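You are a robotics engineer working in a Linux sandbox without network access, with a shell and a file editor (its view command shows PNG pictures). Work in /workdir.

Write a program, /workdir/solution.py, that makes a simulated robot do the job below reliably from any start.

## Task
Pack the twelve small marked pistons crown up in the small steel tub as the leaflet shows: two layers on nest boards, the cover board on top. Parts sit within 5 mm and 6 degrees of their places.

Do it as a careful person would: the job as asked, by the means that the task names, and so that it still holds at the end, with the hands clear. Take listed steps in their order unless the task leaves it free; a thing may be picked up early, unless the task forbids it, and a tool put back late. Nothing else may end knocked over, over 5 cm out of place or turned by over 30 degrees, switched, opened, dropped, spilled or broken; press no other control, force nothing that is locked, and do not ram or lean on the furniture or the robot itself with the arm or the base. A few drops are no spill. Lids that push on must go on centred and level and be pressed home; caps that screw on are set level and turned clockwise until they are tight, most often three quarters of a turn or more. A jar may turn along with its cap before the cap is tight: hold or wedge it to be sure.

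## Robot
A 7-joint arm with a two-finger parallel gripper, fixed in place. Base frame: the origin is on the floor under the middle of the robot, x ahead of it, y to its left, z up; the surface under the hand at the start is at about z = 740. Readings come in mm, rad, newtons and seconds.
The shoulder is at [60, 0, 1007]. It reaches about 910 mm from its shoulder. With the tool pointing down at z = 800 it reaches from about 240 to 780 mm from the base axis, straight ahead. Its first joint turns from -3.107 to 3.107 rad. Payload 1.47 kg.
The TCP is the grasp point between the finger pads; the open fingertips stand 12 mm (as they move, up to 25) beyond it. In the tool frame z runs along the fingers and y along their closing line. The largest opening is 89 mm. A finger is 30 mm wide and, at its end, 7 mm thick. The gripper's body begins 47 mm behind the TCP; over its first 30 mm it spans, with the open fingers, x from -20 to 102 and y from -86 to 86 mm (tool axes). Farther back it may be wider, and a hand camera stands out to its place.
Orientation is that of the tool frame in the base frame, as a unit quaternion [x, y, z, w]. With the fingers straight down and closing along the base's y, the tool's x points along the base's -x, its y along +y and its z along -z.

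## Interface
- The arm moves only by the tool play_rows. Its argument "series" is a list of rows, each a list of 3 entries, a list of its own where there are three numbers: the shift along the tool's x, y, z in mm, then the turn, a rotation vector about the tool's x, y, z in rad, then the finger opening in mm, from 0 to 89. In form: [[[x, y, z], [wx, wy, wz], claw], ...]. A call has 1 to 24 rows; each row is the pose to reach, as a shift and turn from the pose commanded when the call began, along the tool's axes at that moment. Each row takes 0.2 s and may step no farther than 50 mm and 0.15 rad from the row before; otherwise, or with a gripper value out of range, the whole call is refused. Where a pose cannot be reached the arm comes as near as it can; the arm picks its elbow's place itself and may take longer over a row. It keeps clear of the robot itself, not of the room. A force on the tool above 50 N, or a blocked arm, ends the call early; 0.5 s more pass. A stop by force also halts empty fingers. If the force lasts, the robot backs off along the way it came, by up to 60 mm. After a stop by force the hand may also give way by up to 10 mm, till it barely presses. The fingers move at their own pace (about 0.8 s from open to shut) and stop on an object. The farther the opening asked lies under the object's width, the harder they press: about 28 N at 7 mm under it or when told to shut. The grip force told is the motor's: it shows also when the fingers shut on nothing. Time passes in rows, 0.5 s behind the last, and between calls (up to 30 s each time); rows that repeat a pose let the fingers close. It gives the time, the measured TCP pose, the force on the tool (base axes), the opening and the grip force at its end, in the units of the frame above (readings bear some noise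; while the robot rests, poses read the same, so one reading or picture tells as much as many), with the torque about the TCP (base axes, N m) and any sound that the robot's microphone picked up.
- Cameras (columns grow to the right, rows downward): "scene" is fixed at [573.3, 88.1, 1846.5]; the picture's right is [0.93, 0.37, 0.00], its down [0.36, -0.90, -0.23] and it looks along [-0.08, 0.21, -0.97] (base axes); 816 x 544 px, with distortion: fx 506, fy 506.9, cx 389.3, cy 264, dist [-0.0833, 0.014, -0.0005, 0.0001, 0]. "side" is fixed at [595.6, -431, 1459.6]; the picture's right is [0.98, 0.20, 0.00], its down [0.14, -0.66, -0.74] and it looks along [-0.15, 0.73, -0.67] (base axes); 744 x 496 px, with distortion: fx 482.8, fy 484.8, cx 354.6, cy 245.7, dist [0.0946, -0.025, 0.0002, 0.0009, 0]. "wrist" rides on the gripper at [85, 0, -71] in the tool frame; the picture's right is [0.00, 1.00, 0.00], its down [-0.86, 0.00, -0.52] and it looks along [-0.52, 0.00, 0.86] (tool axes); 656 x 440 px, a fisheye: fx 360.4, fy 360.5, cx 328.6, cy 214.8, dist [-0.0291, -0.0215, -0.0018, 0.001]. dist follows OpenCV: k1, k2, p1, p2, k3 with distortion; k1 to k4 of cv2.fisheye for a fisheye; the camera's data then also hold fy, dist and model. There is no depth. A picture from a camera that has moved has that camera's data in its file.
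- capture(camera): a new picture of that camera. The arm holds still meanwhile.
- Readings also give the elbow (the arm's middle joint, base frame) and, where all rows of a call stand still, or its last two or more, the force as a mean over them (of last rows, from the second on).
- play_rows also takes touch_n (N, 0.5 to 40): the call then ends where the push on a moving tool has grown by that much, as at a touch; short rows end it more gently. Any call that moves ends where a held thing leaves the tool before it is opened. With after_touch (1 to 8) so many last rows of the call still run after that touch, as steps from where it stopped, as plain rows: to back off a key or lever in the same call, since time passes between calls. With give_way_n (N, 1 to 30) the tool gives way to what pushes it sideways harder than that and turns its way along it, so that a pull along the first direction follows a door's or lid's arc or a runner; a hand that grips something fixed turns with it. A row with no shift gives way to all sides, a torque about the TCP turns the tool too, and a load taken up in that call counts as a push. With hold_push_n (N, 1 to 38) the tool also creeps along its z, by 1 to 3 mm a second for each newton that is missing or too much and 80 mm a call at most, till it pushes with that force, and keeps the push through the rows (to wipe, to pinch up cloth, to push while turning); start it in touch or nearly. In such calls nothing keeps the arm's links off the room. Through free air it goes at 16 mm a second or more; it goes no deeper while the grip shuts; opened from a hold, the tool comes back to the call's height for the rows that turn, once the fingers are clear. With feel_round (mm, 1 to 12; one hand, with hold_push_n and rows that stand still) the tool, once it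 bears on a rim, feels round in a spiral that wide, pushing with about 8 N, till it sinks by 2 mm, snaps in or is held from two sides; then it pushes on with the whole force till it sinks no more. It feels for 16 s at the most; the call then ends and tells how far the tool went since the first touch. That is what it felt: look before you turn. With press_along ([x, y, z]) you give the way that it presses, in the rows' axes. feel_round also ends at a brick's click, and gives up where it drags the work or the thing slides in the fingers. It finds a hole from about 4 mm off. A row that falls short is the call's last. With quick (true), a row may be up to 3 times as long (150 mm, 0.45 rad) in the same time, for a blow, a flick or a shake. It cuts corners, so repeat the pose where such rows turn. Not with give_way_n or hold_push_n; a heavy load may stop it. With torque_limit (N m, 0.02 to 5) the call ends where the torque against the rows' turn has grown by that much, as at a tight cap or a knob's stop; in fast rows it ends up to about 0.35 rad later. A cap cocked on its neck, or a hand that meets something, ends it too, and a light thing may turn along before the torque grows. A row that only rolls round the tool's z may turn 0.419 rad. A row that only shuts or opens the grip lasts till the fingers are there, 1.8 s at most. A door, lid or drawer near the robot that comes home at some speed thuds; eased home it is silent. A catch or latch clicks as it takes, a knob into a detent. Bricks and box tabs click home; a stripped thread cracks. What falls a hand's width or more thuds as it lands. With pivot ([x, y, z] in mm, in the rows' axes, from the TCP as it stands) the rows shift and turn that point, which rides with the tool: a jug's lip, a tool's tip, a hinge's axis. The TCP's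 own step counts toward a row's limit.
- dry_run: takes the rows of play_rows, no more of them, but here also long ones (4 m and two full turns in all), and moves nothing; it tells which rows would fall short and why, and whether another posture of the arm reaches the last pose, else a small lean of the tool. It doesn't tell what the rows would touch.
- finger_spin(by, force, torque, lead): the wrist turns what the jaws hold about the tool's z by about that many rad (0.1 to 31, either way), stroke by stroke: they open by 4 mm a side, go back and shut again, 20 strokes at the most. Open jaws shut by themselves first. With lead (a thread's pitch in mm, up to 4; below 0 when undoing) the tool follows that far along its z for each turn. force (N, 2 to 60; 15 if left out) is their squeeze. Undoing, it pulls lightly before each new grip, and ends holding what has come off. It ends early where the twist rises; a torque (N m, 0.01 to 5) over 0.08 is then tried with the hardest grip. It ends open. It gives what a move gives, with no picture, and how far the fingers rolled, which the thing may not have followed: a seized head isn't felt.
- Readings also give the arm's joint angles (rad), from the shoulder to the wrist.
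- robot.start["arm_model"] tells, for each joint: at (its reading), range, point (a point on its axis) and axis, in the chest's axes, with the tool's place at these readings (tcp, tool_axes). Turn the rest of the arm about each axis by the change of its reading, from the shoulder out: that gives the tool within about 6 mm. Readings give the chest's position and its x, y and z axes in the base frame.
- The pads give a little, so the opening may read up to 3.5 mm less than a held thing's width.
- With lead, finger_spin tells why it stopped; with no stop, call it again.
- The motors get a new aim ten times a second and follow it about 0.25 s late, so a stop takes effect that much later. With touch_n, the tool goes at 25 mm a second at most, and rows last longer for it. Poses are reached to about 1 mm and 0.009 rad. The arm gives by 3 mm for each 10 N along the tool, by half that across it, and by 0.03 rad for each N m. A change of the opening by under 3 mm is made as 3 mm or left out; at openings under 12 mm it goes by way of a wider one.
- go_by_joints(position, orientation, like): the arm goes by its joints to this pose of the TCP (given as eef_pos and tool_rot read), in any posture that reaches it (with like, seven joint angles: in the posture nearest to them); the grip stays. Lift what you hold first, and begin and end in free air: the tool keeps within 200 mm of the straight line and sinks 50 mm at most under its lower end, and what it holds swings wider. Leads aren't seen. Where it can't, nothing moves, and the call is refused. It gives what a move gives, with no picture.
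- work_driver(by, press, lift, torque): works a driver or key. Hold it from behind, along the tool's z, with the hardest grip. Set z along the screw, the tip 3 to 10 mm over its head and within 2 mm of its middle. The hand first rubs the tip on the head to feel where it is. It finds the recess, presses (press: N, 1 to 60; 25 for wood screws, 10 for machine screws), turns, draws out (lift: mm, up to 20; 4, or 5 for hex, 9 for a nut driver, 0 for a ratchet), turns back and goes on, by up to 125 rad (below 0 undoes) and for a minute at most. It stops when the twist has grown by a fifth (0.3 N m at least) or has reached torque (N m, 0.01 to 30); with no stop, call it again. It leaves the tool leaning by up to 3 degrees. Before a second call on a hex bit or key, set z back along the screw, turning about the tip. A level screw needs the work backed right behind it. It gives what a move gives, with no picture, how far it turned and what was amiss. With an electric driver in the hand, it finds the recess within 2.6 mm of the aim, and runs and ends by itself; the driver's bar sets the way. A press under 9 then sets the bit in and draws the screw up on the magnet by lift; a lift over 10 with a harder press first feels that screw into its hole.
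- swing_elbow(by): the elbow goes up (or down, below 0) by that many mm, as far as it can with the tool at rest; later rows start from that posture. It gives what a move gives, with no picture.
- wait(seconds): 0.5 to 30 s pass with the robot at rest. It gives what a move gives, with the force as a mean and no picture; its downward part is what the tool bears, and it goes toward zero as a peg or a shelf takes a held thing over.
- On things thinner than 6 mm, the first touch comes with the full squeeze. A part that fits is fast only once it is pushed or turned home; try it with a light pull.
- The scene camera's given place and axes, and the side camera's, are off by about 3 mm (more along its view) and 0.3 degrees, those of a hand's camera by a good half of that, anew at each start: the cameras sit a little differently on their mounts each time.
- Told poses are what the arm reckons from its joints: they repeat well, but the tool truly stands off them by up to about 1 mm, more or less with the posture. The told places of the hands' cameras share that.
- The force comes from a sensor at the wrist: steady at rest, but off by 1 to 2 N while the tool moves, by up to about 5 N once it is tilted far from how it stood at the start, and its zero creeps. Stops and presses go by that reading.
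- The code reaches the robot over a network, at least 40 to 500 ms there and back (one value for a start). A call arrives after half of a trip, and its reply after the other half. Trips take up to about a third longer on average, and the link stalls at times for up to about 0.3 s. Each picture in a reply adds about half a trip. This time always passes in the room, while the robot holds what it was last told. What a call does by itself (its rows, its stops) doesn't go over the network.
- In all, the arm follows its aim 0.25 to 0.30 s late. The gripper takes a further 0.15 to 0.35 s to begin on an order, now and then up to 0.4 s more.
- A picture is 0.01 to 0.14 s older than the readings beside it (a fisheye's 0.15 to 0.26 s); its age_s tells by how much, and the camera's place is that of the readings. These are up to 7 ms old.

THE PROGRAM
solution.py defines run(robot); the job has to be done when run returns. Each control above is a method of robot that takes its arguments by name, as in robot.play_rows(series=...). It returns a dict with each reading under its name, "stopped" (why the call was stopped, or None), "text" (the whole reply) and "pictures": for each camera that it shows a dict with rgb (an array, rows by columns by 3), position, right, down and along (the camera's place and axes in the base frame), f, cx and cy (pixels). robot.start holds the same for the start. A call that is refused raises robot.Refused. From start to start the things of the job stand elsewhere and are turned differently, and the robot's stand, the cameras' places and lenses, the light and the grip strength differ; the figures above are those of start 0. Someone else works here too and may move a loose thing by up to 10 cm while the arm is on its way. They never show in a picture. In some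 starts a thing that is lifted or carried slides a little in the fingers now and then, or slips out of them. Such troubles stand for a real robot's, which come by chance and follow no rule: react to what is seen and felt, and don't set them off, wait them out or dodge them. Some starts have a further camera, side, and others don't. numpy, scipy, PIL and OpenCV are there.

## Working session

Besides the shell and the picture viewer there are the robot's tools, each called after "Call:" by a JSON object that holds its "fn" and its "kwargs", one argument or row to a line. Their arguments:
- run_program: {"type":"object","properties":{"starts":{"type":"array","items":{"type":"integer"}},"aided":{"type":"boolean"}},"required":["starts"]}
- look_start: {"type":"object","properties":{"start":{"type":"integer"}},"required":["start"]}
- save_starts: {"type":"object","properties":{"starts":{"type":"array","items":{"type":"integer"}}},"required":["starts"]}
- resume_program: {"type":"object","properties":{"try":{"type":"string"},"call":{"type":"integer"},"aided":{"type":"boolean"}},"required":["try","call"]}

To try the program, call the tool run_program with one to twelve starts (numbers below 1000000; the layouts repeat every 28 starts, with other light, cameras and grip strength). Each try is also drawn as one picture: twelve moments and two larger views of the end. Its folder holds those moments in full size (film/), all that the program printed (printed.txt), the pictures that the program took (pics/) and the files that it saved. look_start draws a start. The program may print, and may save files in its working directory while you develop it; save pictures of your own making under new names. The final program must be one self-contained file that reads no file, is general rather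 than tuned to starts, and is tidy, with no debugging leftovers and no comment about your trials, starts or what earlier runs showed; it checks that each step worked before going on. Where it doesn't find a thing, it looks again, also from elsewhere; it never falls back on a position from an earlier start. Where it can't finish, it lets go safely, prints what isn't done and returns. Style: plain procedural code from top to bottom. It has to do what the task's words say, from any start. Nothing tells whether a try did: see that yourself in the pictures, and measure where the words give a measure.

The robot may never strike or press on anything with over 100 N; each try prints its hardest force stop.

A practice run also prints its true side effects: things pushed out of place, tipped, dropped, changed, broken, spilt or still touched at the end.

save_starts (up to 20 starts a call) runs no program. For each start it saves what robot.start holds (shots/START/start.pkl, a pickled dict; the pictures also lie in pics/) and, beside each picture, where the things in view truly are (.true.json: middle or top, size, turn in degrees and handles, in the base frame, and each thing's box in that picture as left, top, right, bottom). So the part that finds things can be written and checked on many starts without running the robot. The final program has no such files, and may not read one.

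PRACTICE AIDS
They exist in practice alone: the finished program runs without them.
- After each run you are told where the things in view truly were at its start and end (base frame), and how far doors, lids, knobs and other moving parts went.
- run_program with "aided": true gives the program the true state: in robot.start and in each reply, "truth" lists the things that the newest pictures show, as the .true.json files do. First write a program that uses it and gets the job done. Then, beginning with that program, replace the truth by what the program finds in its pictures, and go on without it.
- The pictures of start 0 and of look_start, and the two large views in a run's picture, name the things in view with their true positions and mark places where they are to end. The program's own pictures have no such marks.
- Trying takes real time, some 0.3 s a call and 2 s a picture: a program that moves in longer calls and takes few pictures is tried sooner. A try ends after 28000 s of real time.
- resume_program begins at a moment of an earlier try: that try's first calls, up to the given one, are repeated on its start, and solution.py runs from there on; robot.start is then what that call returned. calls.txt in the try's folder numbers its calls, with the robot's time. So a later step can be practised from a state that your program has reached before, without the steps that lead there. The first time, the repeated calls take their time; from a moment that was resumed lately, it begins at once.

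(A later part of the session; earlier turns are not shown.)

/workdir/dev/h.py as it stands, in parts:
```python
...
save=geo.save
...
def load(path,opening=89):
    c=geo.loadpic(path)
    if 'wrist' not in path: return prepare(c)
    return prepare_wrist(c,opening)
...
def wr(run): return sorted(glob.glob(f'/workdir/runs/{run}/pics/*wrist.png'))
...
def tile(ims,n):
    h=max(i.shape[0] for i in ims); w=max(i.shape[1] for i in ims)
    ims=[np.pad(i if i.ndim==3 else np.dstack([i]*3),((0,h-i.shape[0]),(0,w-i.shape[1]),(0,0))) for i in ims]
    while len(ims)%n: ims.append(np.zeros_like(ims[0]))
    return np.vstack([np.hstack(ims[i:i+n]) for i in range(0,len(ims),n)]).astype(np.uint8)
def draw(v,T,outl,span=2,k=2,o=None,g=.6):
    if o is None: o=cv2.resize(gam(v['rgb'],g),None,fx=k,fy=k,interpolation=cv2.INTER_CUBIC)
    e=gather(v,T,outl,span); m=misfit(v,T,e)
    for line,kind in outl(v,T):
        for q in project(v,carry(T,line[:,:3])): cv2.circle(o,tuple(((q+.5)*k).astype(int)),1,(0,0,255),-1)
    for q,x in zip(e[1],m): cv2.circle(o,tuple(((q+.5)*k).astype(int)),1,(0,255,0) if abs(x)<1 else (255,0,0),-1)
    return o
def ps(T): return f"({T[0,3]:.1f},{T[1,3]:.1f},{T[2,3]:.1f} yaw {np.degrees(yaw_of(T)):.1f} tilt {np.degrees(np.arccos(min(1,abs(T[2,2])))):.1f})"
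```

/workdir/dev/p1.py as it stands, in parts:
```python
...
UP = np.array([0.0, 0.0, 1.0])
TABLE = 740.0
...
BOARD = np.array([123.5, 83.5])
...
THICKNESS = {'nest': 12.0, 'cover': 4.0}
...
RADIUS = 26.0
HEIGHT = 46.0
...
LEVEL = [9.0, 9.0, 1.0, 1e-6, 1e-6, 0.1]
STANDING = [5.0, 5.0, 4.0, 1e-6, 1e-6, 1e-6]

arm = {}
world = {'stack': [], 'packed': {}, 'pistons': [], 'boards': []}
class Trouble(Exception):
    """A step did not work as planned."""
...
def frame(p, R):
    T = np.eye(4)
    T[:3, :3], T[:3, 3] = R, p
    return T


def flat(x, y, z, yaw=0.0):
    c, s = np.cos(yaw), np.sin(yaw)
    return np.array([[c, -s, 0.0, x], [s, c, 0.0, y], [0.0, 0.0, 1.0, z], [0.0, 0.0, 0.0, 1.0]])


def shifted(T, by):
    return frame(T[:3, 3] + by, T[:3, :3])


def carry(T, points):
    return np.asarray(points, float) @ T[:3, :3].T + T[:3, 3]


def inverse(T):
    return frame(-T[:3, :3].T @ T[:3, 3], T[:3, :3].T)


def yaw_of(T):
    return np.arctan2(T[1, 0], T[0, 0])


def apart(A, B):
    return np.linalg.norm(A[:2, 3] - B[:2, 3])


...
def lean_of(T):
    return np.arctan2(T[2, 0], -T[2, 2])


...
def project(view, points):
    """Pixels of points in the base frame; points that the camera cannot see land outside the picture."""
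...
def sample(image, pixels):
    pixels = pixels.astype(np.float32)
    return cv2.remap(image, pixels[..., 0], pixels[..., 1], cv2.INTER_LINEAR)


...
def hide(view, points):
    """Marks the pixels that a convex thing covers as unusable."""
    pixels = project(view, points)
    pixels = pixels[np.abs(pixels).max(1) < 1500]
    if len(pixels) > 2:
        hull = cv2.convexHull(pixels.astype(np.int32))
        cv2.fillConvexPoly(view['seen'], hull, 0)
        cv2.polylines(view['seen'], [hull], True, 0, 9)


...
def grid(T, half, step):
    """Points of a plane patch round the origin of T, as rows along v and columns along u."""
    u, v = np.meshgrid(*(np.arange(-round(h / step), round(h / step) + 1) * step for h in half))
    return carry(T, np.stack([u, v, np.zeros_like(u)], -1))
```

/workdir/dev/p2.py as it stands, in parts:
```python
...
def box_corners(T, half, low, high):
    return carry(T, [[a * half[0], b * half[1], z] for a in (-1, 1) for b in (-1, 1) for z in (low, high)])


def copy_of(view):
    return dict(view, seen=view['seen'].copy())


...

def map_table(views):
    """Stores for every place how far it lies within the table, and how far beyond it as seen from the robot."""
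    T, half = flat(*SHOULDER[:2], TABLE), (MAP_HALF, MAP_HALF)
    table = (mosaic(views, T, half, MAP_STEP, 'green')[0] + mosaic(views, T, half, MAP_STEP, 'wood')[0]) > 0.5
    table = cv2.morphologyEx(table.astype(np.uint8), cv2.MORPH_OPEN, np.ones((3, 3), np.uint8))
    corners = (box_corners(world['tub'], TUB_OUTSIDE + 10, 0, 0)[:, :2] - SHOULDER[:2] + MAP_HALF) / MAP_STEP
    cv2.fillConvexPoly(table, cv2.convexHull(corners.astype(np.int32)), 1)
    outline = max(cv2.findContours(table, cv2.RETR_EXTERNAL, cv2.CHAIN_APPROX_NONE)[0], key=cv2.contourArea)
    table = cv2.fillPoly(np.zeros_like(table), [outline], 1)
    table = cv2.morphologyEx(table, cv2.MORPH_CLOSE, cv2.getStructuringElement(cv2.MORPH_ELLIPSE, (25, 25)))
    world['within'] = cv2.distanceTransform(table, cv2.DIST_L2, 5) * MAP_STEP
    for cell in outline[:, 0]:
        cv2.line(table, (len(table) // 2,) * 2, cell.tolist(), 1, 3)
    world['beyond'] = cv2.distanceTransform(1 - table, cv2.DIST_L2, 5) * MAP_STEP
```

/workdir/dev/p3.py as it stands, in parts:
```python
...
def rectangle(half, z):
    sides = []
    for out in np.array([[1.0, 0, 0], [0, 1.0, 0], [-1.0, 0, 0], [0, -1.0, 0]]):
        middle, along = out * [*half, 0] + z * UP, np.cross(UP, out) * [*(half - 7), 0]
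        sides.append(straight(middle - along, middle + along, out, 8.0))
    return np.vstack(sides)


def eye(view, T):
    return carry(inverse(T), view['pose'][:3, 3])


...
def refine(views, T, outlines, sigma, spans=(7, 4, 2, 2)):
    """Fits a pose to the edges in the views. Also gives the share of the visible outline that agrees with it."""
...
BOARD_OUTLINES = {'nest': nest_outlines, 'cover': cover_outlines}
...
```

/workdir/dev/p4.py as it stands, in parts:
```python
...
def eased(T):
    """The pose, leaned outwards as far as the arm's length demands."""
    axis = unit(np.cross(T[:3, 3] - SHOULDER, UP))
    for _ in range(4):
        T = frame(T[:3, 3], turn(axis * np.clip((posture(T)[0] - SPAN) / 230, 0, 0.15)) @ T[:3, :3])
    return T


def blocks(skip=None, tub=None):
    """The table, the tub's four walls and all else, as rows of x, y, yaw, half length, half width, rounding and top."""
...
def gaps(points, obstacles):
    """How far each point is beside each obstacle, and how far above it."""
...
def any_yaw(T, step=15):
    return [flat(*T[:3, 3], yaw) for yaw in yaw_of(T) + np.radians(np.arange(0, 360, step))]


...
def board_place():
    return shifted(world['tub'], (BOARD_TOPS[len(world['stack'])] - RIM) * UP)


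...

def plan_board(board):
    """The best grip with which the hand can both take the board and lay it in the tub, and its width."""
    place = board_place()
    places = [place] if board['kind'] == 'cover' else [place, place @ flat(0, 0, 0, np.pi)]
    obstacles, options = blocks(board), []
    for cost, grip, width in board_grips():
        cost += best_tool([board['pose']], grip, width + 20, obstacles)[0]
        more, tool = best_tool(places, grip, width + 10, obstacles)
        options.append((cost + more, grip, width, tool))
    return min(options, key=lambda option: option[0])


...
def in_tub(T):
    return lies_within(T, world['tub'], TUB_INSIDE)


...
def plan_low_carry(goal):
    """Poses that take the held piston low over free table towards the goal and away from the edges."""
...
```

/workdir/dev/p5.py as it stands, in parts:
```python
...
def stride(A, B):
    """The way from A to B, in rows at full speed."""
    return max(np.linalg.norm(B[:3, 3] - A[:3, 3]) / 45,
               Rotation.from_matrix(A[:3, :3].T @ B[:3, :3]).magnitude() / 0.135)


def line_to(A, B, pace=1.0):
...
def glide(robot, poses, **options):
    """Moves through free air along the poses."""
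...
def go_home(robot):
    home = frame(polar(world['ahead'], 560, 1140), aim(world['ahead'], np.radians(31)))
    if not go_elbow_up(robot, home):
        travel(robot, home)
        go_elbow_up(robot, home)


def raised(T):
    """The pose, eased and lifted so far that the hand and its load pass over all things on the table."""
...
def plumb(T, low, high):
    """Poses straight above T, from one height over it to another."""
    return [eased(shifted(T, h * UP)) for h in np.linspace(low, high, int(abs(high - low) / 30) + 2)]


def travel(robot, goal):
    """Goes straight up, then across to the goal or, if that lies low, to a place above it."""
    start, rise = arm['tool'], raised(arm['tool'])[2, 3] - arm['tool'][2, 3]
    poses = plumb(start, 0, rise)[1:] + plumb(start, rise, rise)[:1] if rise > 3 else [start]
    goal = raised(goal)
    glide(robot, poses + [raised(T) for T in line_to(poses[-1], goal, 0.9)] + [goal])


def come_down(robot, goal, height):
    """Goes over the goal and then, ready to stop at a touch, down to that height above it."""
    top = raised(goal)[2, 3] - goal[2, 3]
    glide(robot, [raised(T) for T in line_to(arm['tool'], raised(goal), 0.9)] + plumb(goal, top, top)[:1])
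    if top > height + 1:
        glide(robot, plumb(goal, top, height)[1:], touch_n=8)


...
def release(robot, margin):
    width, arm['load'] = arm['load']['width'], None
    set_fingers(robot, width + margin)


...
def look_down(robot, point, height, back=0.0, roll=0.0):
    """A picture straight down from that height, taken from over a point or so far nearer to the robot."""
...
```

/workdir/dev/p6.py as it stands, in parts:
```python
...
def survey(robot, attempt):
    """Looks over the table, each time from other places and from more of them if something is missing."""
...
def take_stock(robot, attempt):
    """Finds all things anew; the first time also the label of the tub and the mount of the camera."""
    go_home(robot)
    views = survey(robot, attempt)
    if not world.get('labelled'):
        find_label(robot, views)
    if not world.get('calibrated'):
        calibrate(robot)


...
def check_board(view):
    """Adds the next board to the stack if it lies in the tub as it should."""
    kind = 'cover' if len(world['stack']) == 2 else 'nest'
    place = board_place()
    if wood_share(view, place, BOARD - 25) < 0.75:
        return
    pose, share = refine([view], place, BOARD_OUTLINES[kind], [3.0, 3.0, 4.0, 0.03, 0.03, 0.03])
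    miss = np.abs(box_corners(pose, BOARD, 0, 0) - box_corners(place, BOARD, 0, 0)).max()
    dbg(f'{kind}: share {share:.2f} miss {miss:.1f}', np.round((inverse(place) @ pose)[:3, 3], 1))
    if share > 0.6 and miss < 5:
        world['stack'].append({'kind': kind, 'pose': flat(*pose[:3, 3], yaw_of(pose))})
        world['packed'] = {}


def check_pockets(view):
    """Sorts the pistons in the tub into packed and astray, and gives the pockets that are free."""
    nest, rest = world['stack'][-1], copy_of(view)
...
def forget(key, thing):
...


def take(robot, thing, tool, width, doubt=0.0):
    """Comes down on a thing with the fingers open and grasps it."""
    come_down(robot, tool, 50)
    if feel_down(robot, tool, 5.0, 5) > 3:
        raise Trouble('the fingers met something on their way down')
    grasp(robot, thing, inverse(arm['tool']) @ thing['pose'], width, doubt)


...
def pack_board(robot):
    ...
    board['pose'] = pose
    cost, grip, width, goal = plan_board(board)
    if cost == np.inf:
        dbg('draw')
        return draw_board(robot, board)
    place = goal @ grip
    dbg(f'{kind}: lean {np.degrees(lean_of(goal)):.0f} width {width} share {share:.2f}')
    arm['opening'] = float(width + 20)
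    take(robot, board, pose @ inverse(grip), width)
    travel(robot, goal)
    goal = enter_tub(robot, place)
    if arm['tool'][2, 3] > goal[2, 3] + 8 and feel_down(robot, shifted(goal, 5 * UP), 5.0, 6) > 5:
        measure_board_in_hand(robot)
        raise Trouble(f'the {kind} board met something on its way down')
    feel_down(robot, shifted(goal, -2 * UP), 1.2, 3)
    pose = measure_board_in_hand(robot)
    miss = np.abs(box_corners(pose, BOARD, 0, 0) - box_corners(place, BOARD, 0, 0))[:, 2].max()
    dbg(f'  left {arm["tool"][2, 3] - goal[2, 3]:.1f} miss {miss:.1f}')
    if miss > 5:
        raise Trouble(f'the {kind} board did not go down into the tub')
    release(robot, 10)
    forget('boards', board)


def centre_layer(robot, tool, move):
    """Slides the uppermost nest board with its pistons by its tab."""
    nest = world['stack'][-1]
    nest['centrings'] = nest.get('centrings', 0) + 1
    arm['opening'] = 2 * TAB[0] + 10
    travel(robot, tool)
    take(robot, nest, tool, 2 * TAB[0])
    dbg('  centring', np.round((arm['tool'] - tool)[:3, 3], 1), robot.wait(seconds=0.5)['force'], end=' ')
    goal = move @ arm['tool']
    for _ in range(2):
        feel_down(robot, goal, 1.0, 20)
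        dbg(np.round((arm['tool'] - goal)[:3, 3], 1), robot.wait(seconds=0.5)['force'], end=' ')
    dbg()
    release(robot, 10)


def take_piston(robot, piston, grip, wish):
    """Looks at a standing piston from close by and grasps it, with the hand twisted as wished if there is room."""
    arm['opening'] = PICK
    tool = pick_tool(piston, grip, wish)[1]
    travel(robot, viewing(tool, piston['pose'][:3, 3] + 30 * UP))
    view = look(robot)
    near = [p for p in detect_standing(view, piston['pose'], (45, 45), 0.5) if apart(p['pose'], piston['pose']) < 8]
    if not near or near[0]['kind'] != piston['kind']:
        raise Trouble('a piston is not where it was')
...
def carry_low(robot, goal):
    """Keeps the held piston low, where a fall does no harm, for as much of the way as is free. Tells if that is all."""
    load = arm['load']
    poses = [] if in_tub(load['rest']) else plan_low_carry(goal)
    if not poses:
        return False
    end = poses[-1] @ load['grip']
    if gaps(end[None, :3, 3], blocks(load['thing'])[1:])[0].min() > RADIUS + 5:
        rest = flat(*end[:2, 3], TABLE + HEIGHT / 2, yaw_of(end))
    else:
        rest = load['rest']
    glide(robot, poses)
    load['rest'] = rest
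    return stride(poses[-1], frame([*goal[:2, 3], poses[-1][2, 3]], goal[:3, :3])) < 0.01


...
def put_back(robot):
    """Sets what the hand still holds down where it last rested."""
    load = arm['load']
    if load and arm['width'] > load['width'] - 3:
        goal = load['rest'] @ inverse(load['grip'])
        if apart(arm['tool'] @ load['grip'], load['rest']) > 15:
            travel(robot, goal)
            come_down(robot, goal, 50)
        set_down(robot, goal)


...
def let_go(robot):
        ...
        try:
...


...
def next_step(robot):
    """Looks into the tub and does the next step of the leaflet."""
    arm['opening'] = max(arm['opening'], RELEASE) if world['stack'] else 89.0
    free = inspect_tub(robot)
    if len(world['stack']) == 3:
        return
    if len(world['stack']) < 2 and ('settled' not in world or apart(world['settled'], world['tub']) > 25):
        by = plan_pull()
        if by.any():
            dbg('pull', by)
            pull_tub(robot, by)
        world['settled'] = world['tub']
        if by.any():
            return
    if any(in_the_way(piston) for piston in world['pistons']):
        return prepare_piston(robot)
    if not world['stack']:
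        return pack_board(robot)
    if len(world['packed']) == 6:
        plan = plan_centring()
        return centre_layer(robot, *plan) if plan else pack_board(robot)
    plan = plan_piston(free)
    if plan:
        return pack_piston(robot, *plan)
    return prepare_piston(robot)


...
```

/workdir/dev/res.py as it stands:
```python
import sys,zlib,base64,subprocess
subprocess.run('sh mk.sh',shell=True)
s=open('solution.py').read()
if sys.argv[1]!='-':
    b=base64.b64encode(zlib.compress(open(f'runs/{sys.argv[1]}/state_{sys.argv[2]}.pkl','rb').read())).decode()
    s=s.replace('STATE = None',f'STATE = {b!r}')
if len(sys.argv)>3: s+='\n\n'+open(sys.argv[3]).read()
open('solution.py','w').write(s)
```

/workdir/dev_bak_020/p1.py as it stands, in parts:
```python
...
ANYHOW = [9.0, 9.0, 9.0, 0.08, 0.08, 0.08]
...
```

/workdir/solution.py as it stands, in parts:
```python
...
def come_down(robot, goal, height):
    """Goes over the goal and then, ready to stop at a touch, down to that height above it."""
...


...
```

View /workdir/v/a.png

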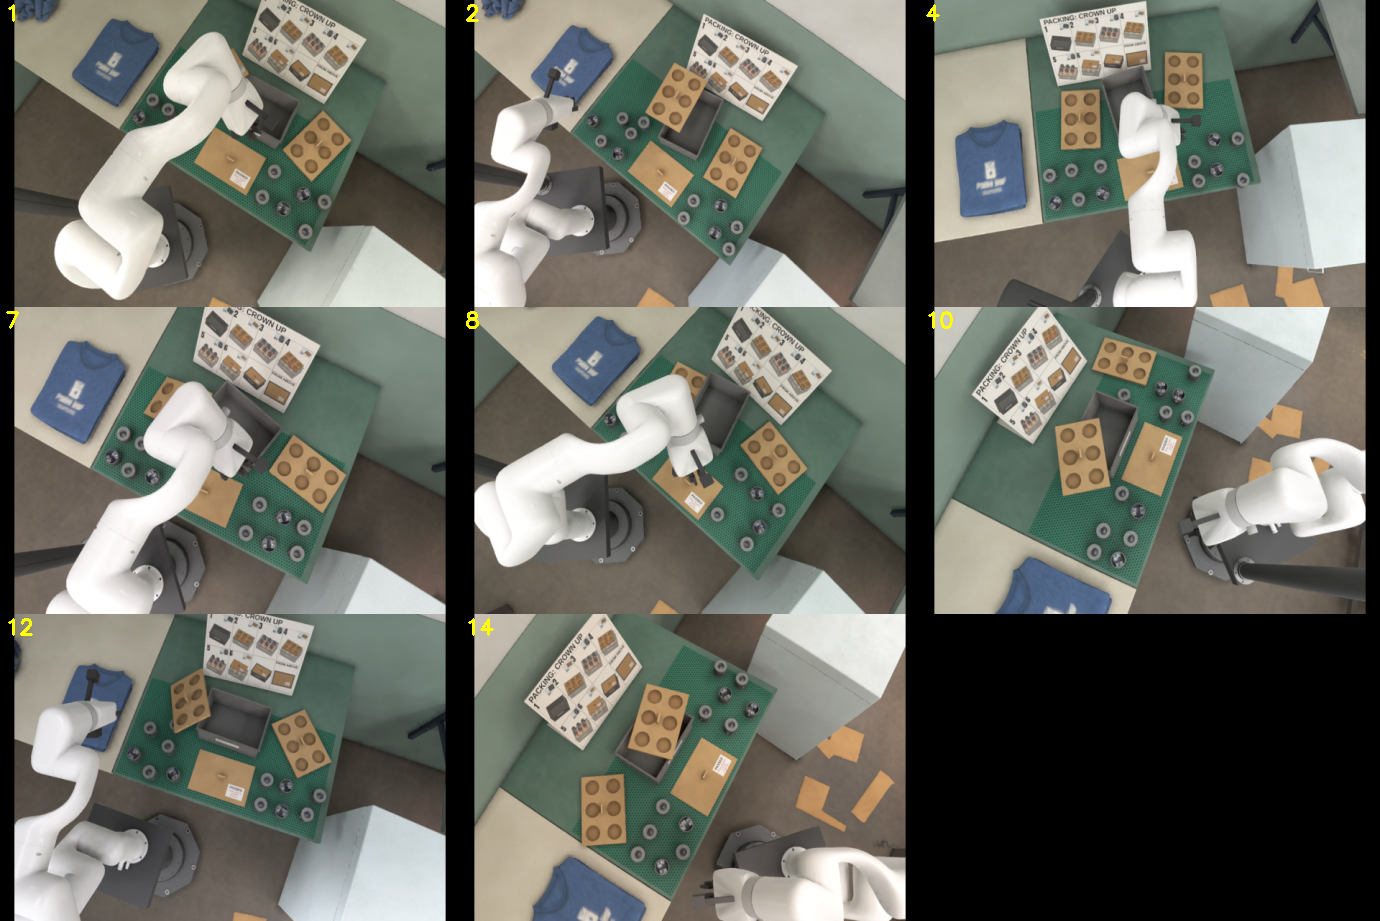

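```bash
cd /workdir && python3 - <<'PY'
def sub(f, a, b, n=1):
    s=open(f).read()
    assert s.count(a)==n, (f,a,s.count(a))
    open(f,'w').write(s.replace(a,b))
sub('dev/p6.py',"""    dbg('  centring', np.round((arm['tool'] - tool)[:3, 3], 1), robot.wait(seconds=0.5)['force'], end=' ')
""","")
sub('dev/p6.py',"""        dbg(np.round((arm['tool'] - goal)[:3, 3], 1), robot.wait(seconds=0.5)['force'], end=' ')
    dbg()
""","")
sub('dev/p2.py','''def map_table(views):
''','''def fit_askew(views, kind, near):
    """The pose of a board, however it leans, that best explains the wood round a point, and how well it does."""
    inside, around = grid(np.eye(4), BOARD - 6, 19.5).reshape(-1, 3), rectangle(BOARD + 12, 0.0)[::2, :3]
    strays = [copy_of(view) for view in views]
    for view in strays:
        for board in world['boards'] + world['stack'][-1:]:
            hide(view, box_corners(board['pose'], BOARD, -THICKNESS['nest'], 0))
    chance, poses = np.random.default_rng(0), np.array([[*near, 0.0, 0.0, 0.0]])
    for spread in 0.82 ** np.arange(20):
        changes = chance.normal(0, spread, (800, 6)) * [90, 90, 40, 1.0, 0.4, 0.4]
        poses = np.vstack([poses, poses[np.arange(800) % len(poses)] + changes])
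        axes = Rotation.from_euler('zxy', poses[:, 3:]).as_matrix()
        poses[:, 2] = np.maximum(poses[:, 2], TABLE + np.abs(axes[:, 2, :2]) @ BOARD)
        points, score = poses[:, None, :3] + np.vstack([inside, around]) @ axes.transpose(0, 2, 1), 0
        for view, stray in zip(views, strays):
            wood, seen, new = (sample(m, project(view, points)) for m in (view['wood'], view['seen'], stray['seen']))
            score = score + (wood * (seen + new) + 1 - seen)[:, :len(inside)].mean(1) - (wood * new)[:, len(inside):].mean(1)
        best = np.argsort(-score * (axes[:, 2, 2] > 0.3))[:int(4 + 60 * spread)]
        poses, pose = poses[best], frame(poses[best[0], :3], axes[best[0]])
    return refine(views, pose @ flat(0, 0, THICKNESS[kind] / 2), BOARD_OUTLINES[kind], ANYHOW, (10, 6, 4, 2, 2))


def map_table(views):
''')
sub('dev/p1.py',"STANDING = [5.0, 5.0, 4.0, 1e-6, 1e-6, 1e-6]\n","STANDING = [5.0, 5.0, 4.0, 1e-6, 1e-6, 1e-6]\nANYHOW = [9.0, 9.0, 9.0, 0.08, 0.08, 0.08]\n")
sub('dev/p4.py','''def plan_board(board):
    """The best grip with which the hand can both take the board and lay it in the tub, and its width."""
    place = board_place()
    places = [place] if board['kind'] == 'cover' else [place, place @ flat(0, 0, 0, np.pi)]
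    obstacles, options = blocks(board), []
''','''def plan_board(board, places=None):
    """Cost, grip, width and goal of the best way to take a board and lay it in the tub or at one of the places."""
    places = places or any_yaw(board_place(), 360 if board['kind'] == 'cover' else 180)
    obstacles, options = blocks(board), []
''')
sub('dev/p5.py','''    top = raised(goal)[2, 3] - goal[2, 3]
    glide(robot, [raised(T) for T in line_to(arm['tool'], raised(goal), 0.9)] + plumb(goal, top, top)[:1])
''','''    above = raised(shifted(goal, height * UP))
    top = above[2, 3] - goal[2, 3]
    glide(robot, [raised(T) for T in line_to(arm['tool'], above, 0.9)] + plumb(goal, top, top)[:1])
''')
p='dev/p6.py'
sub(p,'''    take(robot, board, pose @ inverse(grip), width)
    travel(robot, goal)
''','''    take(robot, board, pose @ inverse(grip), width)
    forget('boards', board)
    world['taken'] = dict(board, searches=0)
    travel(robot, goal)
''')
sub(p,'''    release(robot, 10)
    forget('boards', board)
''','''    release(robot, 10)


def retrieve_board(robot):
    """Looks where the board last taken has ended and, unless it lies flat on the table, lays it back where it was."""
    taken = world.pop('taken')
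    if taken['searches'] < 4:
        world['taken'] = dict(taken, searches=taken['searches'] + 1)
    way = np.linspace(taken['pose'][:3, 3], world['tub'][:3, 3], 3)
    views = [look_down(robot, point, 1220 - 15 * taken['searches'], 60) for point in way]
    pose, share = fit_askew(views, taken['kind'], way[1])
    dbg(f'retrieve {share:.2f}', np.round(pose[:3, 3], 1), np.round(pose[:3, 2], 2))
    if share < 0.5:
        return
    if box_corners(pose, BOARD, 0, 0)[:, 2].max() < TABLE + THICKNESS[taken['kind']] + 4:
        world.pop('taken', None)
        return
    board = dict(taken, pose=pose)
    cost, grip, width, goal = plan_board(board, any_yaw(taken['pose'], 180) + any_yaw(taken['pose'], 30))
    if cost == np.inf:
        raise Trouble('a board lies askew and out of reach')
    dbg(f'  cost {cost:.1f} width {width} lean {np.degrees(lean_of(goal)):.0f}')
    arm['opening'], tool = float(width + 20), pose @ inverse(grip)
    travel(robot, eased(shifted(tool, 130 * UP)))
    take(robot, board, tool, width)
    arm['load']['rest'] = goal @ grip
    let_go(robot)
'''.replace(" + any_yaw(taken['pose'], 30)",""))
sub(p,'''        world['packed'] = {}


def check_pockets''','''        world['packed'] = {}
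        world.pop('taken', None)


def check_pockets''')
sub(p,'''    go_home(robot)
    views = survey(robot, attempt)
''','''    go_home(robot)
    while 'taken' in world:
        retrieve_board(robot)
    views = survey(robot, attempt)
''')
sub(p,'''    if len(world['stack']) == 3:
        return
''','''    if 'taken' in world:
        raise Trouble('the last board does not lie as it should')
    if len(world['stack']) == 3:
        return
''')
PY
sh mk.sh; cat > dev/t13.py <<'EOF'
exec(open('dev/h.py').read())
dbg=lambda *a,**k:None
ims=[]
for s in (1,2,4,7,8,10,12,14):
    fs=sorted(glob.glob(f'runs/025_start{s}/state_*.pkl'),key=lambda f:int(f.split('_')[-1][:-4]))
    w,a=pickle.load(open(fs[-1],'rb')); world.clear(); world.update(w); arm.update(a)
    n=int(fs[-1].split('_')[-1][:-4])
    calls=[l.split() for l in open(f'runs/025_start{s}/calls.txt')]
    k=sum(1 for c in calls if c[-1]=='capture' and int(c[0])<=n) if calls[0][-1] else 0
    k=sum(1 for l in open(f'runs/025_start{s}/calls.txt') if 'capture' in l and int(l.split()[0])<=n)
    ps_=sorted(wr(f'025_start{s}'),key=lambda f:int(os.path.basename(f).split('_')[0]))[1:]
    views=[load(f,14.) for f in ps_[k:k+5]]
    b=min((b for b in w['boards'] if b['kind']=='nest'),key=lambda b:apart(b['pose'],a['tool']))
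    world['boards']=[x for x in w['boards'] if x is not b]
    near=(b['pose'][:3,3]+w['tub'][:3,3])/2
    views=sorted(views,key=lambda v:np.linalg.norm(v['pose'][:2,3]-near[:2]))[:3]
    t=time.time(); pose,share=fit_askew(views,'nest',near)
    r=plan_board(dict(b,pose=pose),any_yaw(b['pose'],180))
    print(s,ps(pose),np.round(carry(pose,[0,0,6]),0),round(share,2),f'{time.time()-t:.1f}s cost {r[0]:.1f} w {r[2]}')
    ims.append(cv2.resize(draw(views[0],pose,nest_outlines,k=1),(460,308),interpolation=cv2.INTER_AREA))
save('v/a.png',tile(ims,3))
EOF
python3 dev/t13.py
```

```text
1829 solution.py
1 (444.5,572.0,815.5 yaw 13.5 tilt 26.9) [442. 574. 821.] 0.94 3.0s cost 1.1 w 6.0
2 (548.0,429.1,860.8 yaw 52.7 tilt 0.7) [548. 429. 867.] 0.99 3.5s cost 1.1 w 6.0
4 (415.6,611.0,750.5 yaw 38.2 tilt 1.1) [416. 611. 756.] 0.92 3.2s cost 1.2 w 6.0
7 (360.9,549.4,813.0 yaw 129.1 tilt 28.6) [359. 552. 818.] 0.83 2.1s cost 1.0 w 6.0
8 (512.1,490.6,752.6 yaw 56.3 tilt 0.5) [512. 491. 759.] 0.96 3.1s cost 0.9 w 6.0
10 (476.2,574.8,860.1 yaw -11.2 tilt 0.8) [476. 575. 866.] 0.9 2.3s cost 1.6 w 6.0
12 (665.4,-36.9,818.3 yaw 27.1 tilt 28.6) [666. -34. 824.] 0.93 2.8s cost 1.0 w 6.0
14 (671.4,369.4,859.9 yaw -30.3 tilt 0.5) [671. 369. 866.] 0.93 3.1s cost 1.8 w 6.0
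```

```bash
cd /workdir && python3 - <<'PY'
def sub(f, a, b, n=1):
    s=open(f).read()
    assert s.count(a)==n, (f,a,s.count(a))
    open(f,'w').write(s.replace(a,b))
p='dev/p6.py'
sub(p,'''    arm['load']['rest'] = goal @ grip
    let_go(robot)
''','''    arm['load']['rest'] = goal @ grip
    travel(robot, goal)
    let_go(robot)
''')
s=open(p).read()
i=s.index("    poses = [] if in_tub(load['rest'])"); j=s.index("    return stride(poses[-1], frame([*goal")
s=s[:i]+'''    poses = [] if in_tub(arm['tool']) else plan_low_carry(goal)
    if not poses:
        return False
    glide(robot, poses)
    for passed in line_to(*poses, 0.3) @ load['grip']:
        if gaps(passed[None, :3, 3], blocks(load['thing'])[1:])[0].min() > RADIUS + 15:
            load['rest'] = flat(*passed[:2, 3], TABLE + HEIGHT / 2, yaw_of(passed))
'''+s[j:]
open(p,'w').write(s)
sub(p,'''        if apart(arm['tool'] @ load['grip'], load['rest']) > 15:
            travel(robot, goal)
''','''        far = apart(arm['tool'] @ load['grip'], load['rest']) > 15
        if far and (load['thing']['kind'] in THICKNESS or in_tub(load['rest']) or not carry_low(robot, goal)):
            travel(robot, goal)
''')
sub(p,'"""Sets what the hand still holds down where it last rested."""','"""Sets what the hand still holds down where it came from, or on the last free place that it passed."""')
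sub('dev/p2.py',"""            wood, seen, new = (sample(m, project(view, points)) for m in (view['wood'], view['seen'], stray['seen']))
            score = score + (wood * (seen + new) + 1 - seen)[:, :len(inside)].mean(1) - (wood * new)[:, len(inside):].mean(1)
""","""            pixels = project(view, points)
            wood, seen, new = (sample(image, pixels) for image in (view['wood'], view['seen'], stray['seen']))
            score += (wood * (seen + new) + 1 - seen)[:, :len(inside)].mean(1) - (wood * new)[:, len(inside):].mean(1)
""")
PY
grep -n "def carry_low" -A14 dev/p6.py; grep -n "def put_back" -A12 dev/p6.py
cat > dev/q2.py <<'EOF'
KIND = 'nest'
def DROPS(t, who, k):
    if who[:3] != ['pack_board', 'travel', 'glide'] or t.drops:
        return 0
    start = arm['tool']
    ways = [np.linalg.norm((start @ frame(r[0], np.eye(3)) - start)[:2, 3]) for r in k['series']]
    wish = t.rng.uniform(40, 330)
    dbg('wish', wish)
    return min(int(np.argmin(np.abs(np.array(ways) - wish))) + 1, 22)


_ns = next_step
def next_step(robot):
    if robot.drops and len(world['stack']) > LAYERS[0]:
        raise KeyboardInterrupt
    if not robot.drops:
        LAYERS[0] = len(world['stack'])
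    return _ns(robot)

LAYERS = [0]
_r = run
def run(robot):
    try:
        _r(robot)
    except KeyboardInterrupt:
        print('board packed')
EOF
python3 dev/res.py - - dev/q2.py
```

```text
394:def carry_low(robot, goal):
395-    """Keeps the held piston low, where a fall does no harm, for as much of the way as is free. Tells if that is all."""
396-    load = arm['load']
397-    poses = [] if in_tub(arm['tool']) else plan_low_carry(goal)
398-    if not poses:
399-        return False
400-    glide(robot, poses)
401-    for passed in line_to(*poses, 0.3) @ load['grip']:
402-        if gaps(passed[None, :3, 3], blocks(load['thing'])[1:])[0].min() > RADIUS + 15:
403-            load['rest'] = flat(*passed[:2, 3], TABLE + HEIGHT / 2, yaw_of(passed))
404-    return stride(poses[-1], frame([*goal[:2, 3], poses[-1][2, 3]], goal[:3, :3])) < 0.01
405-
406-
407-def measure_piston_in_hand(view):
408-    """Finds how the fingers hold the piston now. Gives its pose and how far it has slid or swung."""
523:def put_back(robot):
524-    """Sets what the hand still holds down where it came from, or on the last free place that it passed."""
525-    load = arm['load']
526-    if load and arm['width'] > load['width'] - 3:
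527-        goal = load['rest'] @ inverse(load['grip'])
528-        far = apart(arm['tool'] @ load['grip'], load['rest']) > 15
529-        if far and (load['thing']['kind'] in THICKNESS or in_tub(load['rest']) or not carry_low(robot, goal)):
530-            travel(robot, goal)
531-            come_down(robot, goal, 50)
532-        set_down(robot, goal)
533-
534-
535-def lift_clear(robot):
1829 solution.py
```

Call:
{"fn": "run_program", "kwargs": {
  "starts": [2,4,10,12,15,18,26,27]
}}

```text
start 2: the program ran to its end; ended at 233 s after 98 calls; force stops 0; side effects: none; picture: runs/026_start2/film.png
truly, at the start (base frame, mm): 
truly, at the end (base frame, mm): 
Looking again: a move was stopped: test drop
board packed

start 4: the program ran to its end; ended at 192 s after 84 calls; force stops 0; side effects: none; picture: runs/026_start4/film.png
truly, at the start (base frame, mm): 
truly, at the end (base frame, mm): 
Looking again: a move was stopped: test drop
board packed

start 10: the program ran to its end; ended at 217 s after 99 calls; force stops 0; side effects: none; picture: runs/026_start10/film.png
truly, at the start (base frame, mm): 
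truly, at the end (base frame, mm): 
Looking again: a move was stopped: test drop
board packed

start 12: the program ran to its end; ended at 344 s after 154 calls; force stops 0; side effects: none; picture: runs/026_start12/film.png
truly, at the start (base frame, mm): 
truly, at the end (base frame, mm): 
Looking again: a move was stopped: test drop
Looking again: the fingers met something on their way down
Looking again: the fingers met something on their way down
Looking again: the fingers met something on their way down
Looking again: the fingers met something on their way down
Looking again: the fingers met something on their way down
Looking again: the nest board is not where it was
Looking again: the nest board is not where it was
Not done: 3 of the 3 boards and 12 of the 12 pistons are not packed.

start 15: the program ran to its end; ended at 234 s after 103 calls; force stops 0; side effects: none; picture: runs/026_start15/film.png
truly, at the start (base frame, mm): 
truly, at the end (base frame, mm): 
Looking again: a move was stopped: test drop
board packed

start 18: the program ran to its end; ended at 252 s after 101 calls; force stops 0; side effects: none; picture: runs/026_start18/film.png
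truly, at the start (base frame, mm): 
truly, at the end (base frame, mm): 
Looking again: a move was stopped: test drop
board packed

start 26: the program ran to its end; ended at 252 s after 108 calls; force stops 0; side effects: none; picture: runs/026_start26/film.png
truly, at the start (base frame, mm): 
truly, at the end (base frame, mm): 
Looking again: a move was stopped: test drop
board packed

start 27: the program ran to its end; ended at 308 s after 132 calls; force stops 0; side effects: none; picture: runs/026_start27/film.png
truly, at the start (base frame, mm): 
truly, at the end (base frame, mm): 
Looking again: a move was stopped: test drop
Looking again: the fingers shut to 0.0 mm instead of 6.0 mm
Looking again: a move was stopped: stopped in row 6: the held thing left the tool; the commanded pose is now the measured one
board packed
```

```bash
cd /workdir && for d in runs/026_*; do echo "== $d"; grep -A14 wish $d/log.txt | grep -v '^$' | grep -v 'test drop\|in hand\|dip\|^    \[\|^pocket' | cut -c1-150; done
```

```text
== runs/026_start10
wish 214.8713295942131
DROP ['pack_board', 'travel', 'glide'] 16 [491.7, 539.5, 942.5]
retrieve 0.96 [499.3 534.7 860.7] [-0.01  0.    1.  ]
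  cost 1.6 width 6.0 lean 24
retrieve 0.98 [373.  727.1 752.7] [ 0.   -0.01  1.  ]
tub 0.87 0.93 3 loose boards and dduuuuuududu in 5 views
nest: lean 24 width 6.0 share 0.99
  left 0.9 miss 1.9
nest: share 0.99 miss 1.9 [0.6 0.8 1. ]
== runs/026_start12
wish 117.54046743222224
DROP ['pack_board', 'travel', 'glide'] 17 [681.7, -66.3, 937.0]
retrieve 0.94 [691.6 -49.  819.8] [0.03 0.54 0.84]
  cost 1.0 width 6.0 lean 0
Trouble: 99.1 the fingers met something on their way down
retrieve 0.95 [693.5 -49.8 819.7] [0.02 0.54 0.84]
  cost 1.0 width 6.0 lean 0
Trouble: 124.8 the fingers met something on their way down
retrieve 0.93 [695.9 -50.5 819.4] [0.01 0.54 0.84]
  cost 1.0 width 6.0 lean 0
== runs/026_start15
wish 196.433307671065
DROP ['pack_board', 'travel', 'glide'] 21 [582.3, 323.8, 937.6]
retrieve 0.97 [581.7 321.5 859.8] [-0.01 -0.    1.  ]
  cost 1.0 width 6.0 lean 0
retrieve 0.99 [419.7 434.4 752.3] [ 0.   -0.01  1.  ]
tub 0.86 0.95 3 loose boards and uudduuudduuu in 5 views
nest: lean 0 width 6.0 share 1.00
  left 0.6 miss 1.2
nest: share 0.97 miss 2.4 [-1.1 -0.9  1.5]
== runs/026_start18
wish 155.31959936334303
DROP ['pack_board', 'travel', 'glide'] 11 [387.5, 595.3, 944.3]
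retrieve 0.98 [328.2 655.4 810.7] [-0.31  0.35  0.88]
  cost 1.9 width 6.0 lean 32
retrieve 1.00 [270.5 692.  752.8] [-0.   -0.01  1.  ]
tub 0.88 0.79 3 loose boards and uuududduuudu in 5 views
nest: lean 8 width 6.0 share 1.00
  left 1.5 miss 1.1
nest: share 0.96 miss 1.2 [0.6 0.6 0.7]
== runs/026_start2
wish 298.49835404318713
DROP ['pack_board', 'travel', 'glide'] 15 [579.6, 364.7, 940.2]
retrieve 0.94 [578.5 368.6 861.1] [-0.01  0.01  1.  ]
  cost 1.1 width 6.0 lean 8
retrieve 0.97 [436.8 626.1 751. ] [-0.   -0.01  1.  ]
tub 0.76 0.87 3 loose boards and uuududuudduu in 5 views
nest: lean 8 width 6.0 share 0.99
  left 1.6 miss 1.7
nest: share 0.98 miss 1.4 [-0.3  1.3  0.8]
== runs/026_start26
wish 168.88369990035008
DROP ['pack_board', 'travel', 'glide'] 22 [588.6, 418.1, 937.7]
retrieve 0.83 [589.  415.7 861. ] [-0.01 -0.    1.  ]
  cost 1.0 width 6.0 lean 0
retrieve 0.93 [483.6 534.  751.5] [-0.   -0.01  1.  ]
tub 0.88 0.96 3 loose boards and duuuuuddduuu in 5 views
nest: lean 0 width 6.0 share 0.99
  left 0.9 miss 1.2
nest: share 0.99 miss 2.5 [0.3 0.9 1.4]
== runs/026_start27
wish 193.3434745981526
DROP ['pack_board', 'travel', 'glide'] 12 [513.0, 514.7, 942.3]
retrieve 1.00 [514.1 524.8 861. ] [-0. -0.  1.]
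  cost 1.5 width 6.0 lean 24
retrieve 0.99 [442.8 683.5 752.7] [-0.   -0.01  1.  ]
tub 0.83 0.88 3 loose boards and uuduuduudduu in 5 views
nest: lean 24 width 6.0 share 1.00
Trouble: 170.9 the fingers shut to 0.0 mm instead of 6.0 mm
tub 0.85 0.95 3 loose boards and uuduududuuud in 5 views
nest: lean 16 width 30.0 share 1.00
== runs/026_start4
wish 103.66328314307967
DROP ['pack_board', 'travel', 'glide'] 10 [419.1, 590.8, 941.9]
retrieve 0.99 [417.8 595.4 752.9] [ 0.   -0.01  1.  ]
tub 0.72 0.90 3 loose boards and ududuuuduuud in 5 views
nest: lean 0 width 6.0 share 1.00
  left 0.7 miss 0.7
nest: share 0.98 miss 1.6 [ 1.7 -0.6  0.5]
```

```bash
cd /workdir && python3 - <<'PY'
def sub(f, a, b, n=1):
    s=open(f).read()
    assert s.count(a)==n, (f,a,s.count(a))
    open(f,'w').write(s.replace(a,b))
p='dev/p6.py'
sub(p,'''    """Comes down on a thing with the fingers open and grasps it."""
    come_down(robot, tool, 50)
''','''    """Comes down on a thing, at the end along its own upright, with the fingers open and grasps it."""
    come_down(robot, shifted(tool, 35 * thing['pose'][:3, 2]), 15)
''')
PY
python3 - <<'EOF'
exec(open('dev/h.py').read())
for run in ('026_start27','021_start70'):
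    for f in sorted(glob.glob(f'runs/{run}/state_*.pkl'),key=lambda f:int(f.split('_')[-1][:-4]))[:5]:
        w,a=pickle.load(open(f,'rb')); print(f,[ps(b['pose'])[:-9] for b in w['boards'] if b['kind']=='nest'])
EOF
grep -n "take(robot" dev/p6.py; python3 dev/res.py - - dev/q2.py; sed -i "s/uniform(40, 330)/uniform(70, 130)/" solution.py
```

```text
runs/026_start27/state_17.pkl ['(793.2,236.9,752.0 yaw 84.0 ', '(445.2,688.9,752.0 yaw 36.0 ']
runs/026_start27/state_63.pkl ['(793.2,236.9,752.0 yaw 84.0 ', '(441.2,684.9,752.0 yaw 36.0 ']
runs/026_start27/state_84.pkl ['(793.2,236.9,752.0 yaw 84.0 ', '(497.2,732.9,752.0 yaw 36.0 ']
runs/026_start27/state_110.pkl ['(497.2,732.9,752.0 yaw 36.0 ']
runs/021_start70/state_17.pkl ['(846.6,263.9,752.0 yaw 44.0 ', '(442.6,655.9,752.0 yaw 168.0 ']
runs/021_start70/state_24.pkl ['(846.6,263.9,752.0 yaw 44.0 ', '(442.6,655.9,752.0 yaw 168.0 ']
runs/021_start70/state_47.pkl ['(862.6,235.9,752.0 yaw 44.0 ', '(442.6,655.9,752.0 yaw 168.0 ']
runs/021_start70/state_66.pkl ['(862.6,235.9,752.0 yaw 44.0 ']
runs/021_start70/state_84.pkl ['(862.6,235.9,752.0 yaw 44.0 ']
187:def take(robot, thing, tool, width, doubt=0.0):
291:    take(robot, board, pose @ inverse(grip), width)
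329:    take(robot, board, tool, width)
341:    take(robot, nest, tool, 2 * TAB[0])
359:    take(robot, piston, piston['pose'] @ inverse(grip), 2 * RADIUS)
390:    take(robot, piston, tool, 2 * RADIUS, 6.0)
1829 solution.py
```

Call:
{"fn": "run_program", "kwargs": {
  "starts": [12,1,7,40,9,21]
}}

```text
start 12: the program ran to its end; ended at 239 s after 103 calls; force stops 0; side effects: none; picture: runs/027_start12/film.png
truly, at the start (base frame, mm): 
truly, at the end (base frame, mm): 
Looking again: a move was stopped: test drop
board packed

start 1: the program ran to its end; ended at 317 s after 124 calls; force stops 0; side effects: none; picture: runs/027_start1/film.png
truly, at the start (base frame, mm): small steel tub middle [589.0, 397.0, 794.0], turned -43.0 degrees; nest board middle [409.0, 626.0, 758.0], turned -140.0 degrees; small marked piston middle [169.0, 555.0, 763.0], turned -49.0 degrees; small marked piston middle [226.0, 497.0, 763.0], turned 6.0 degrees; small marked piston middle [310.0, 444.0, 763.0], turned 31.0 degrees; small marked piston middle [101.0, 500.0, 763.0], turned 103.0 degrees; small marked piston middle [175.0, 423.0, 763.0], turned 137.0 degrees; small marked piston middle [227.0, 348.0, 763.0], turned -167.0 degrees; nest board middle [799.0, 217.0, 758.0], turned 27.0 degrees; small marked piston middle [584.0, 155.0, 763.0], turned 43.0 degrees; small marked piston middle [671.0, 47.0, 763.0], turned 101.0 degrees; small marked piston middle [742.0, 1.0, 763.0], turned 146.0 degrees; small marked piston middle [512.0, 77.0, 763.0], turned 76.0 degrees; small marked piston middle [580.0, 18.0, 763.0], turned -136.0 degrees; small marked piston middle [637.0, -80.0, 763.0], turned 71.0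 degrees; cover board middle [429.0, 247.0, 754.0], turned -45.0 degrees
truly, at the end (base frame, mm): small steel tub middle [589.0, 397.0, 794.0], turned -43.0 degrees; nest board middle [407.0, 690.0, 758.0], turned -138.0 degrees; small marked piston middle [169.0, 555.0, 763.0], turned -49.0 degrees; small marked piston middle [226.0, 497.0, 763.0], turned 6.0 degrees; small marked piston middle [310.0, 444.0, 763.0], turned 31.0 degrees; small marked piston middle [101.0, 500.0, 763.0], turned 103.0 degrees; small marked piston middle [175.0, 423.0, 763.0], turned 137.0 degrees; small marked piston middle [227.0, 348.0, 763.0], turned -167.0 degrees; nest board middle [588.0, 397.0, 762.0], turned -43.0 degrees; small marked piston middle [584.0, 155.0, 763.0], turned 43.0 degrees; small marked piston middle [671.0, 47.0, 763.0], turned 101.0 degrees; small marked piston middle [557.0, 482.0, 770.0], turned 148.0 degrees; small marked piston middle [512.0, 77.0, 763.0], turned 76.0 degrees; small marked piston middle [580.0, 18.0, 763.0], turned -136.0 degrees; small marked piston middle [637.0, -80.0, 763.0], turned 71.0 degrees; cover board middle [429.0, 247.0, 754.0], turned -45.0 degrees
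Looking again: the fingers shut to 0.0 mm instead of 6.0 mm
Looking again: a move was stopped: test drop
board packed

start 7: the program ran to its end; ended at 265 s after 103 calls; force stops 0; side effects: none; picture: runs/027_start7/film.png
truly, at the start (base frame, mm): small steel tub middle [549.0, 395.0, 794.0], turned -60.0 degrees; nest board middle [315.0, 590.0, 758.0], turned -48.0 degrees; small marked piston middle [134.0, 519.0, 763.0], turned -56.0 degrees; small marked piston middle [191.0, 462.0, 763.0], turned 19.0 degrees; small marked piston middle [269.0, 400.0, 763.0], turned 42.0 degrees; small marked piston middle [70.0, 453.0, 763.0], turned 100.0 degrees; small marked piston middle [117.0, 386.0, 763.0], turned 140.0 degrees; small marked piston middle [195.0, 336.0, 763.0], turned -167.0 degrees; nest board middle [752.0, 162.0, 758.0], turned -56.0 degrees; small marked piston middle [535.0, 118.0, 763.0], turned 37.0 degrees; small marked piston middle [604.0, 48.0, 763.0], turned 82.0 degrees; small marked piston middle [660.0, -8.0, 763.0], turned 129.0 degrees; small marked piston middle [456.0, 45.0, 763.0], turned 176.0 degrees; small marked piston middle [522.0, -16.0, 763.0], turned -111.0 degrees; small marked piston middle [605.0, -78.0, 763.0], turned 71.0 degrees; cover board middle [359.0, 229.0, 754.0], turned 137.0 degrees
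truly, at the end (base frame, mm): small steel tub middle [549.0, 395.0, 794.0], turned -60.0 degrees; nest board middle [549.0, 394.0, 762.0], turned -60.0 degrees; small marked piston middle [134.0, 519.0, 763.0], turned -56.0 degrees; small marked piston middle [191.0, 462.0, 763.0], turned 19.0 degrees; small marked piston middle [269.0, 400.0, 763.0], turned 42.0 degrees; small marked piston middle [70.0, 453.0, 763.0], turned 100.0 degrees; small marked piston middle [117.0, 386.0, 763.0], turned 140.0 degrees; small marked piston middle [195.0, 336.0, 763.0], turned -167.0 degrees; nest board middle [752.0, 162.0, 758.0], turned -56.0 degrees; small marked piston middle [535.0, 118.0, 763.0], turned 37.0 degrees; small marked piston middle [604.0, 48.0, 763.0], turned 82.0 degrees; small marked piston middle [543.0, 485.0, 770.0], turned 114.0 degrees; small marked piston middle [456.0, 45.0, 763.0], turned 176.0 degrees; small marked piston middle [522.0, -16.0, 763.0], turned -111.0 degrees; small marked piston middle [605.0, -78.0, 763.0], turned 71.0 degrees; cover board middle [359.0, 229.0, 754.0], turned 137.0 degrees
Looking again: a move was stopped: test drop
board packed

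start 40: the program ran to its end; ended at 253 s after 105 calls; force stops 0; side effects: none; picture: runs/027_start40/film.png
truly, at the start (base frame, mm): 
truly, at the end (base frame, mm): 
Looking again: a move was stopped: test drop
board packed

start 9: the program ran to its end; ended at 226 s after 92 calls; force stops 0; side effects: none; picture: runs/027_start9/film.png
truly, at the start (base frame, mm): 
truly, at the end (base frame, mm): 
Looking again: a move was stopped: test drop
board packed

start 21: the program ran to its end; ended at 326 s after 125 calls; force stops 0; side effects: none; picture: runs/027_start21/film.png
truly, at the start (base frame, mm): 
truly, at the end (base frame, mm): 
Looking again: a move was stopped: test drop
Looking again: the nest board did not go down into the tub
While letting go: a move was stopped: stopped in row 5: the force on the tool changed by as much as was asked; the commanded pose now lies on the row's line, as far along as the tool got
board packed
```

```bash
cd /workdir && for d in runs/027_*; do echo "== $d"; grep -A14 wish $d/log.txt | grep 'retr\|cost\|Troub' | grep -v 'test drop' | cut -c1-150; done
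```

```text
== runs/027_start1
retrieve 0.97 [756.2 251.6 818.2] [ 0.32 -0.31  0.9 ]
  cost 1.5 width 6.0 lean 24
retrieve 0.99 [799.3 216.5 753.9] [-0.01  0.01  1.  ]
== runs/027_start12
retrieve 0.95 [689.4 -22.  814.9] [0.01 0.44 0.9 ]
  cost 1.0 width 6.0 lean 0
retrieve 0.98 [712.3  48.9 752.6] [-0.01 -0.01  1.  ]
== runs/027_start21
retrieve 0.98 [654.6 269.  753.2] [-0.  0.  1.]
Trouble: 174.1 the nest board did not go down into the tub
retrieve 0.96 [648.2 270.7 753.8] [-0.01 -0.    1.  ]
== runs/027_start40
retrieve 0.99 [688.2 -11.3 812.5] [0.01 0.42 0.91]
  cost 1.0 width 6.0 lean 0
retrieve 0.99 [710.6  50.3 752.8] [-0.01 -0.01  1.  ]
== runs/027_start7
retrieve 0.98 [360.5 550.7 810.5] [-0.3   0.37  0.88]
  cost 1.0 width 6.0 lean 0
retrieve 0.99 [314.9 587.9 752.9] [ 0.   -0.01  1.  ]
== runs/027_start9
retrieve 0.99 [375.5 643.9 752.8] [ 0.   -0.01  1.  ]
```

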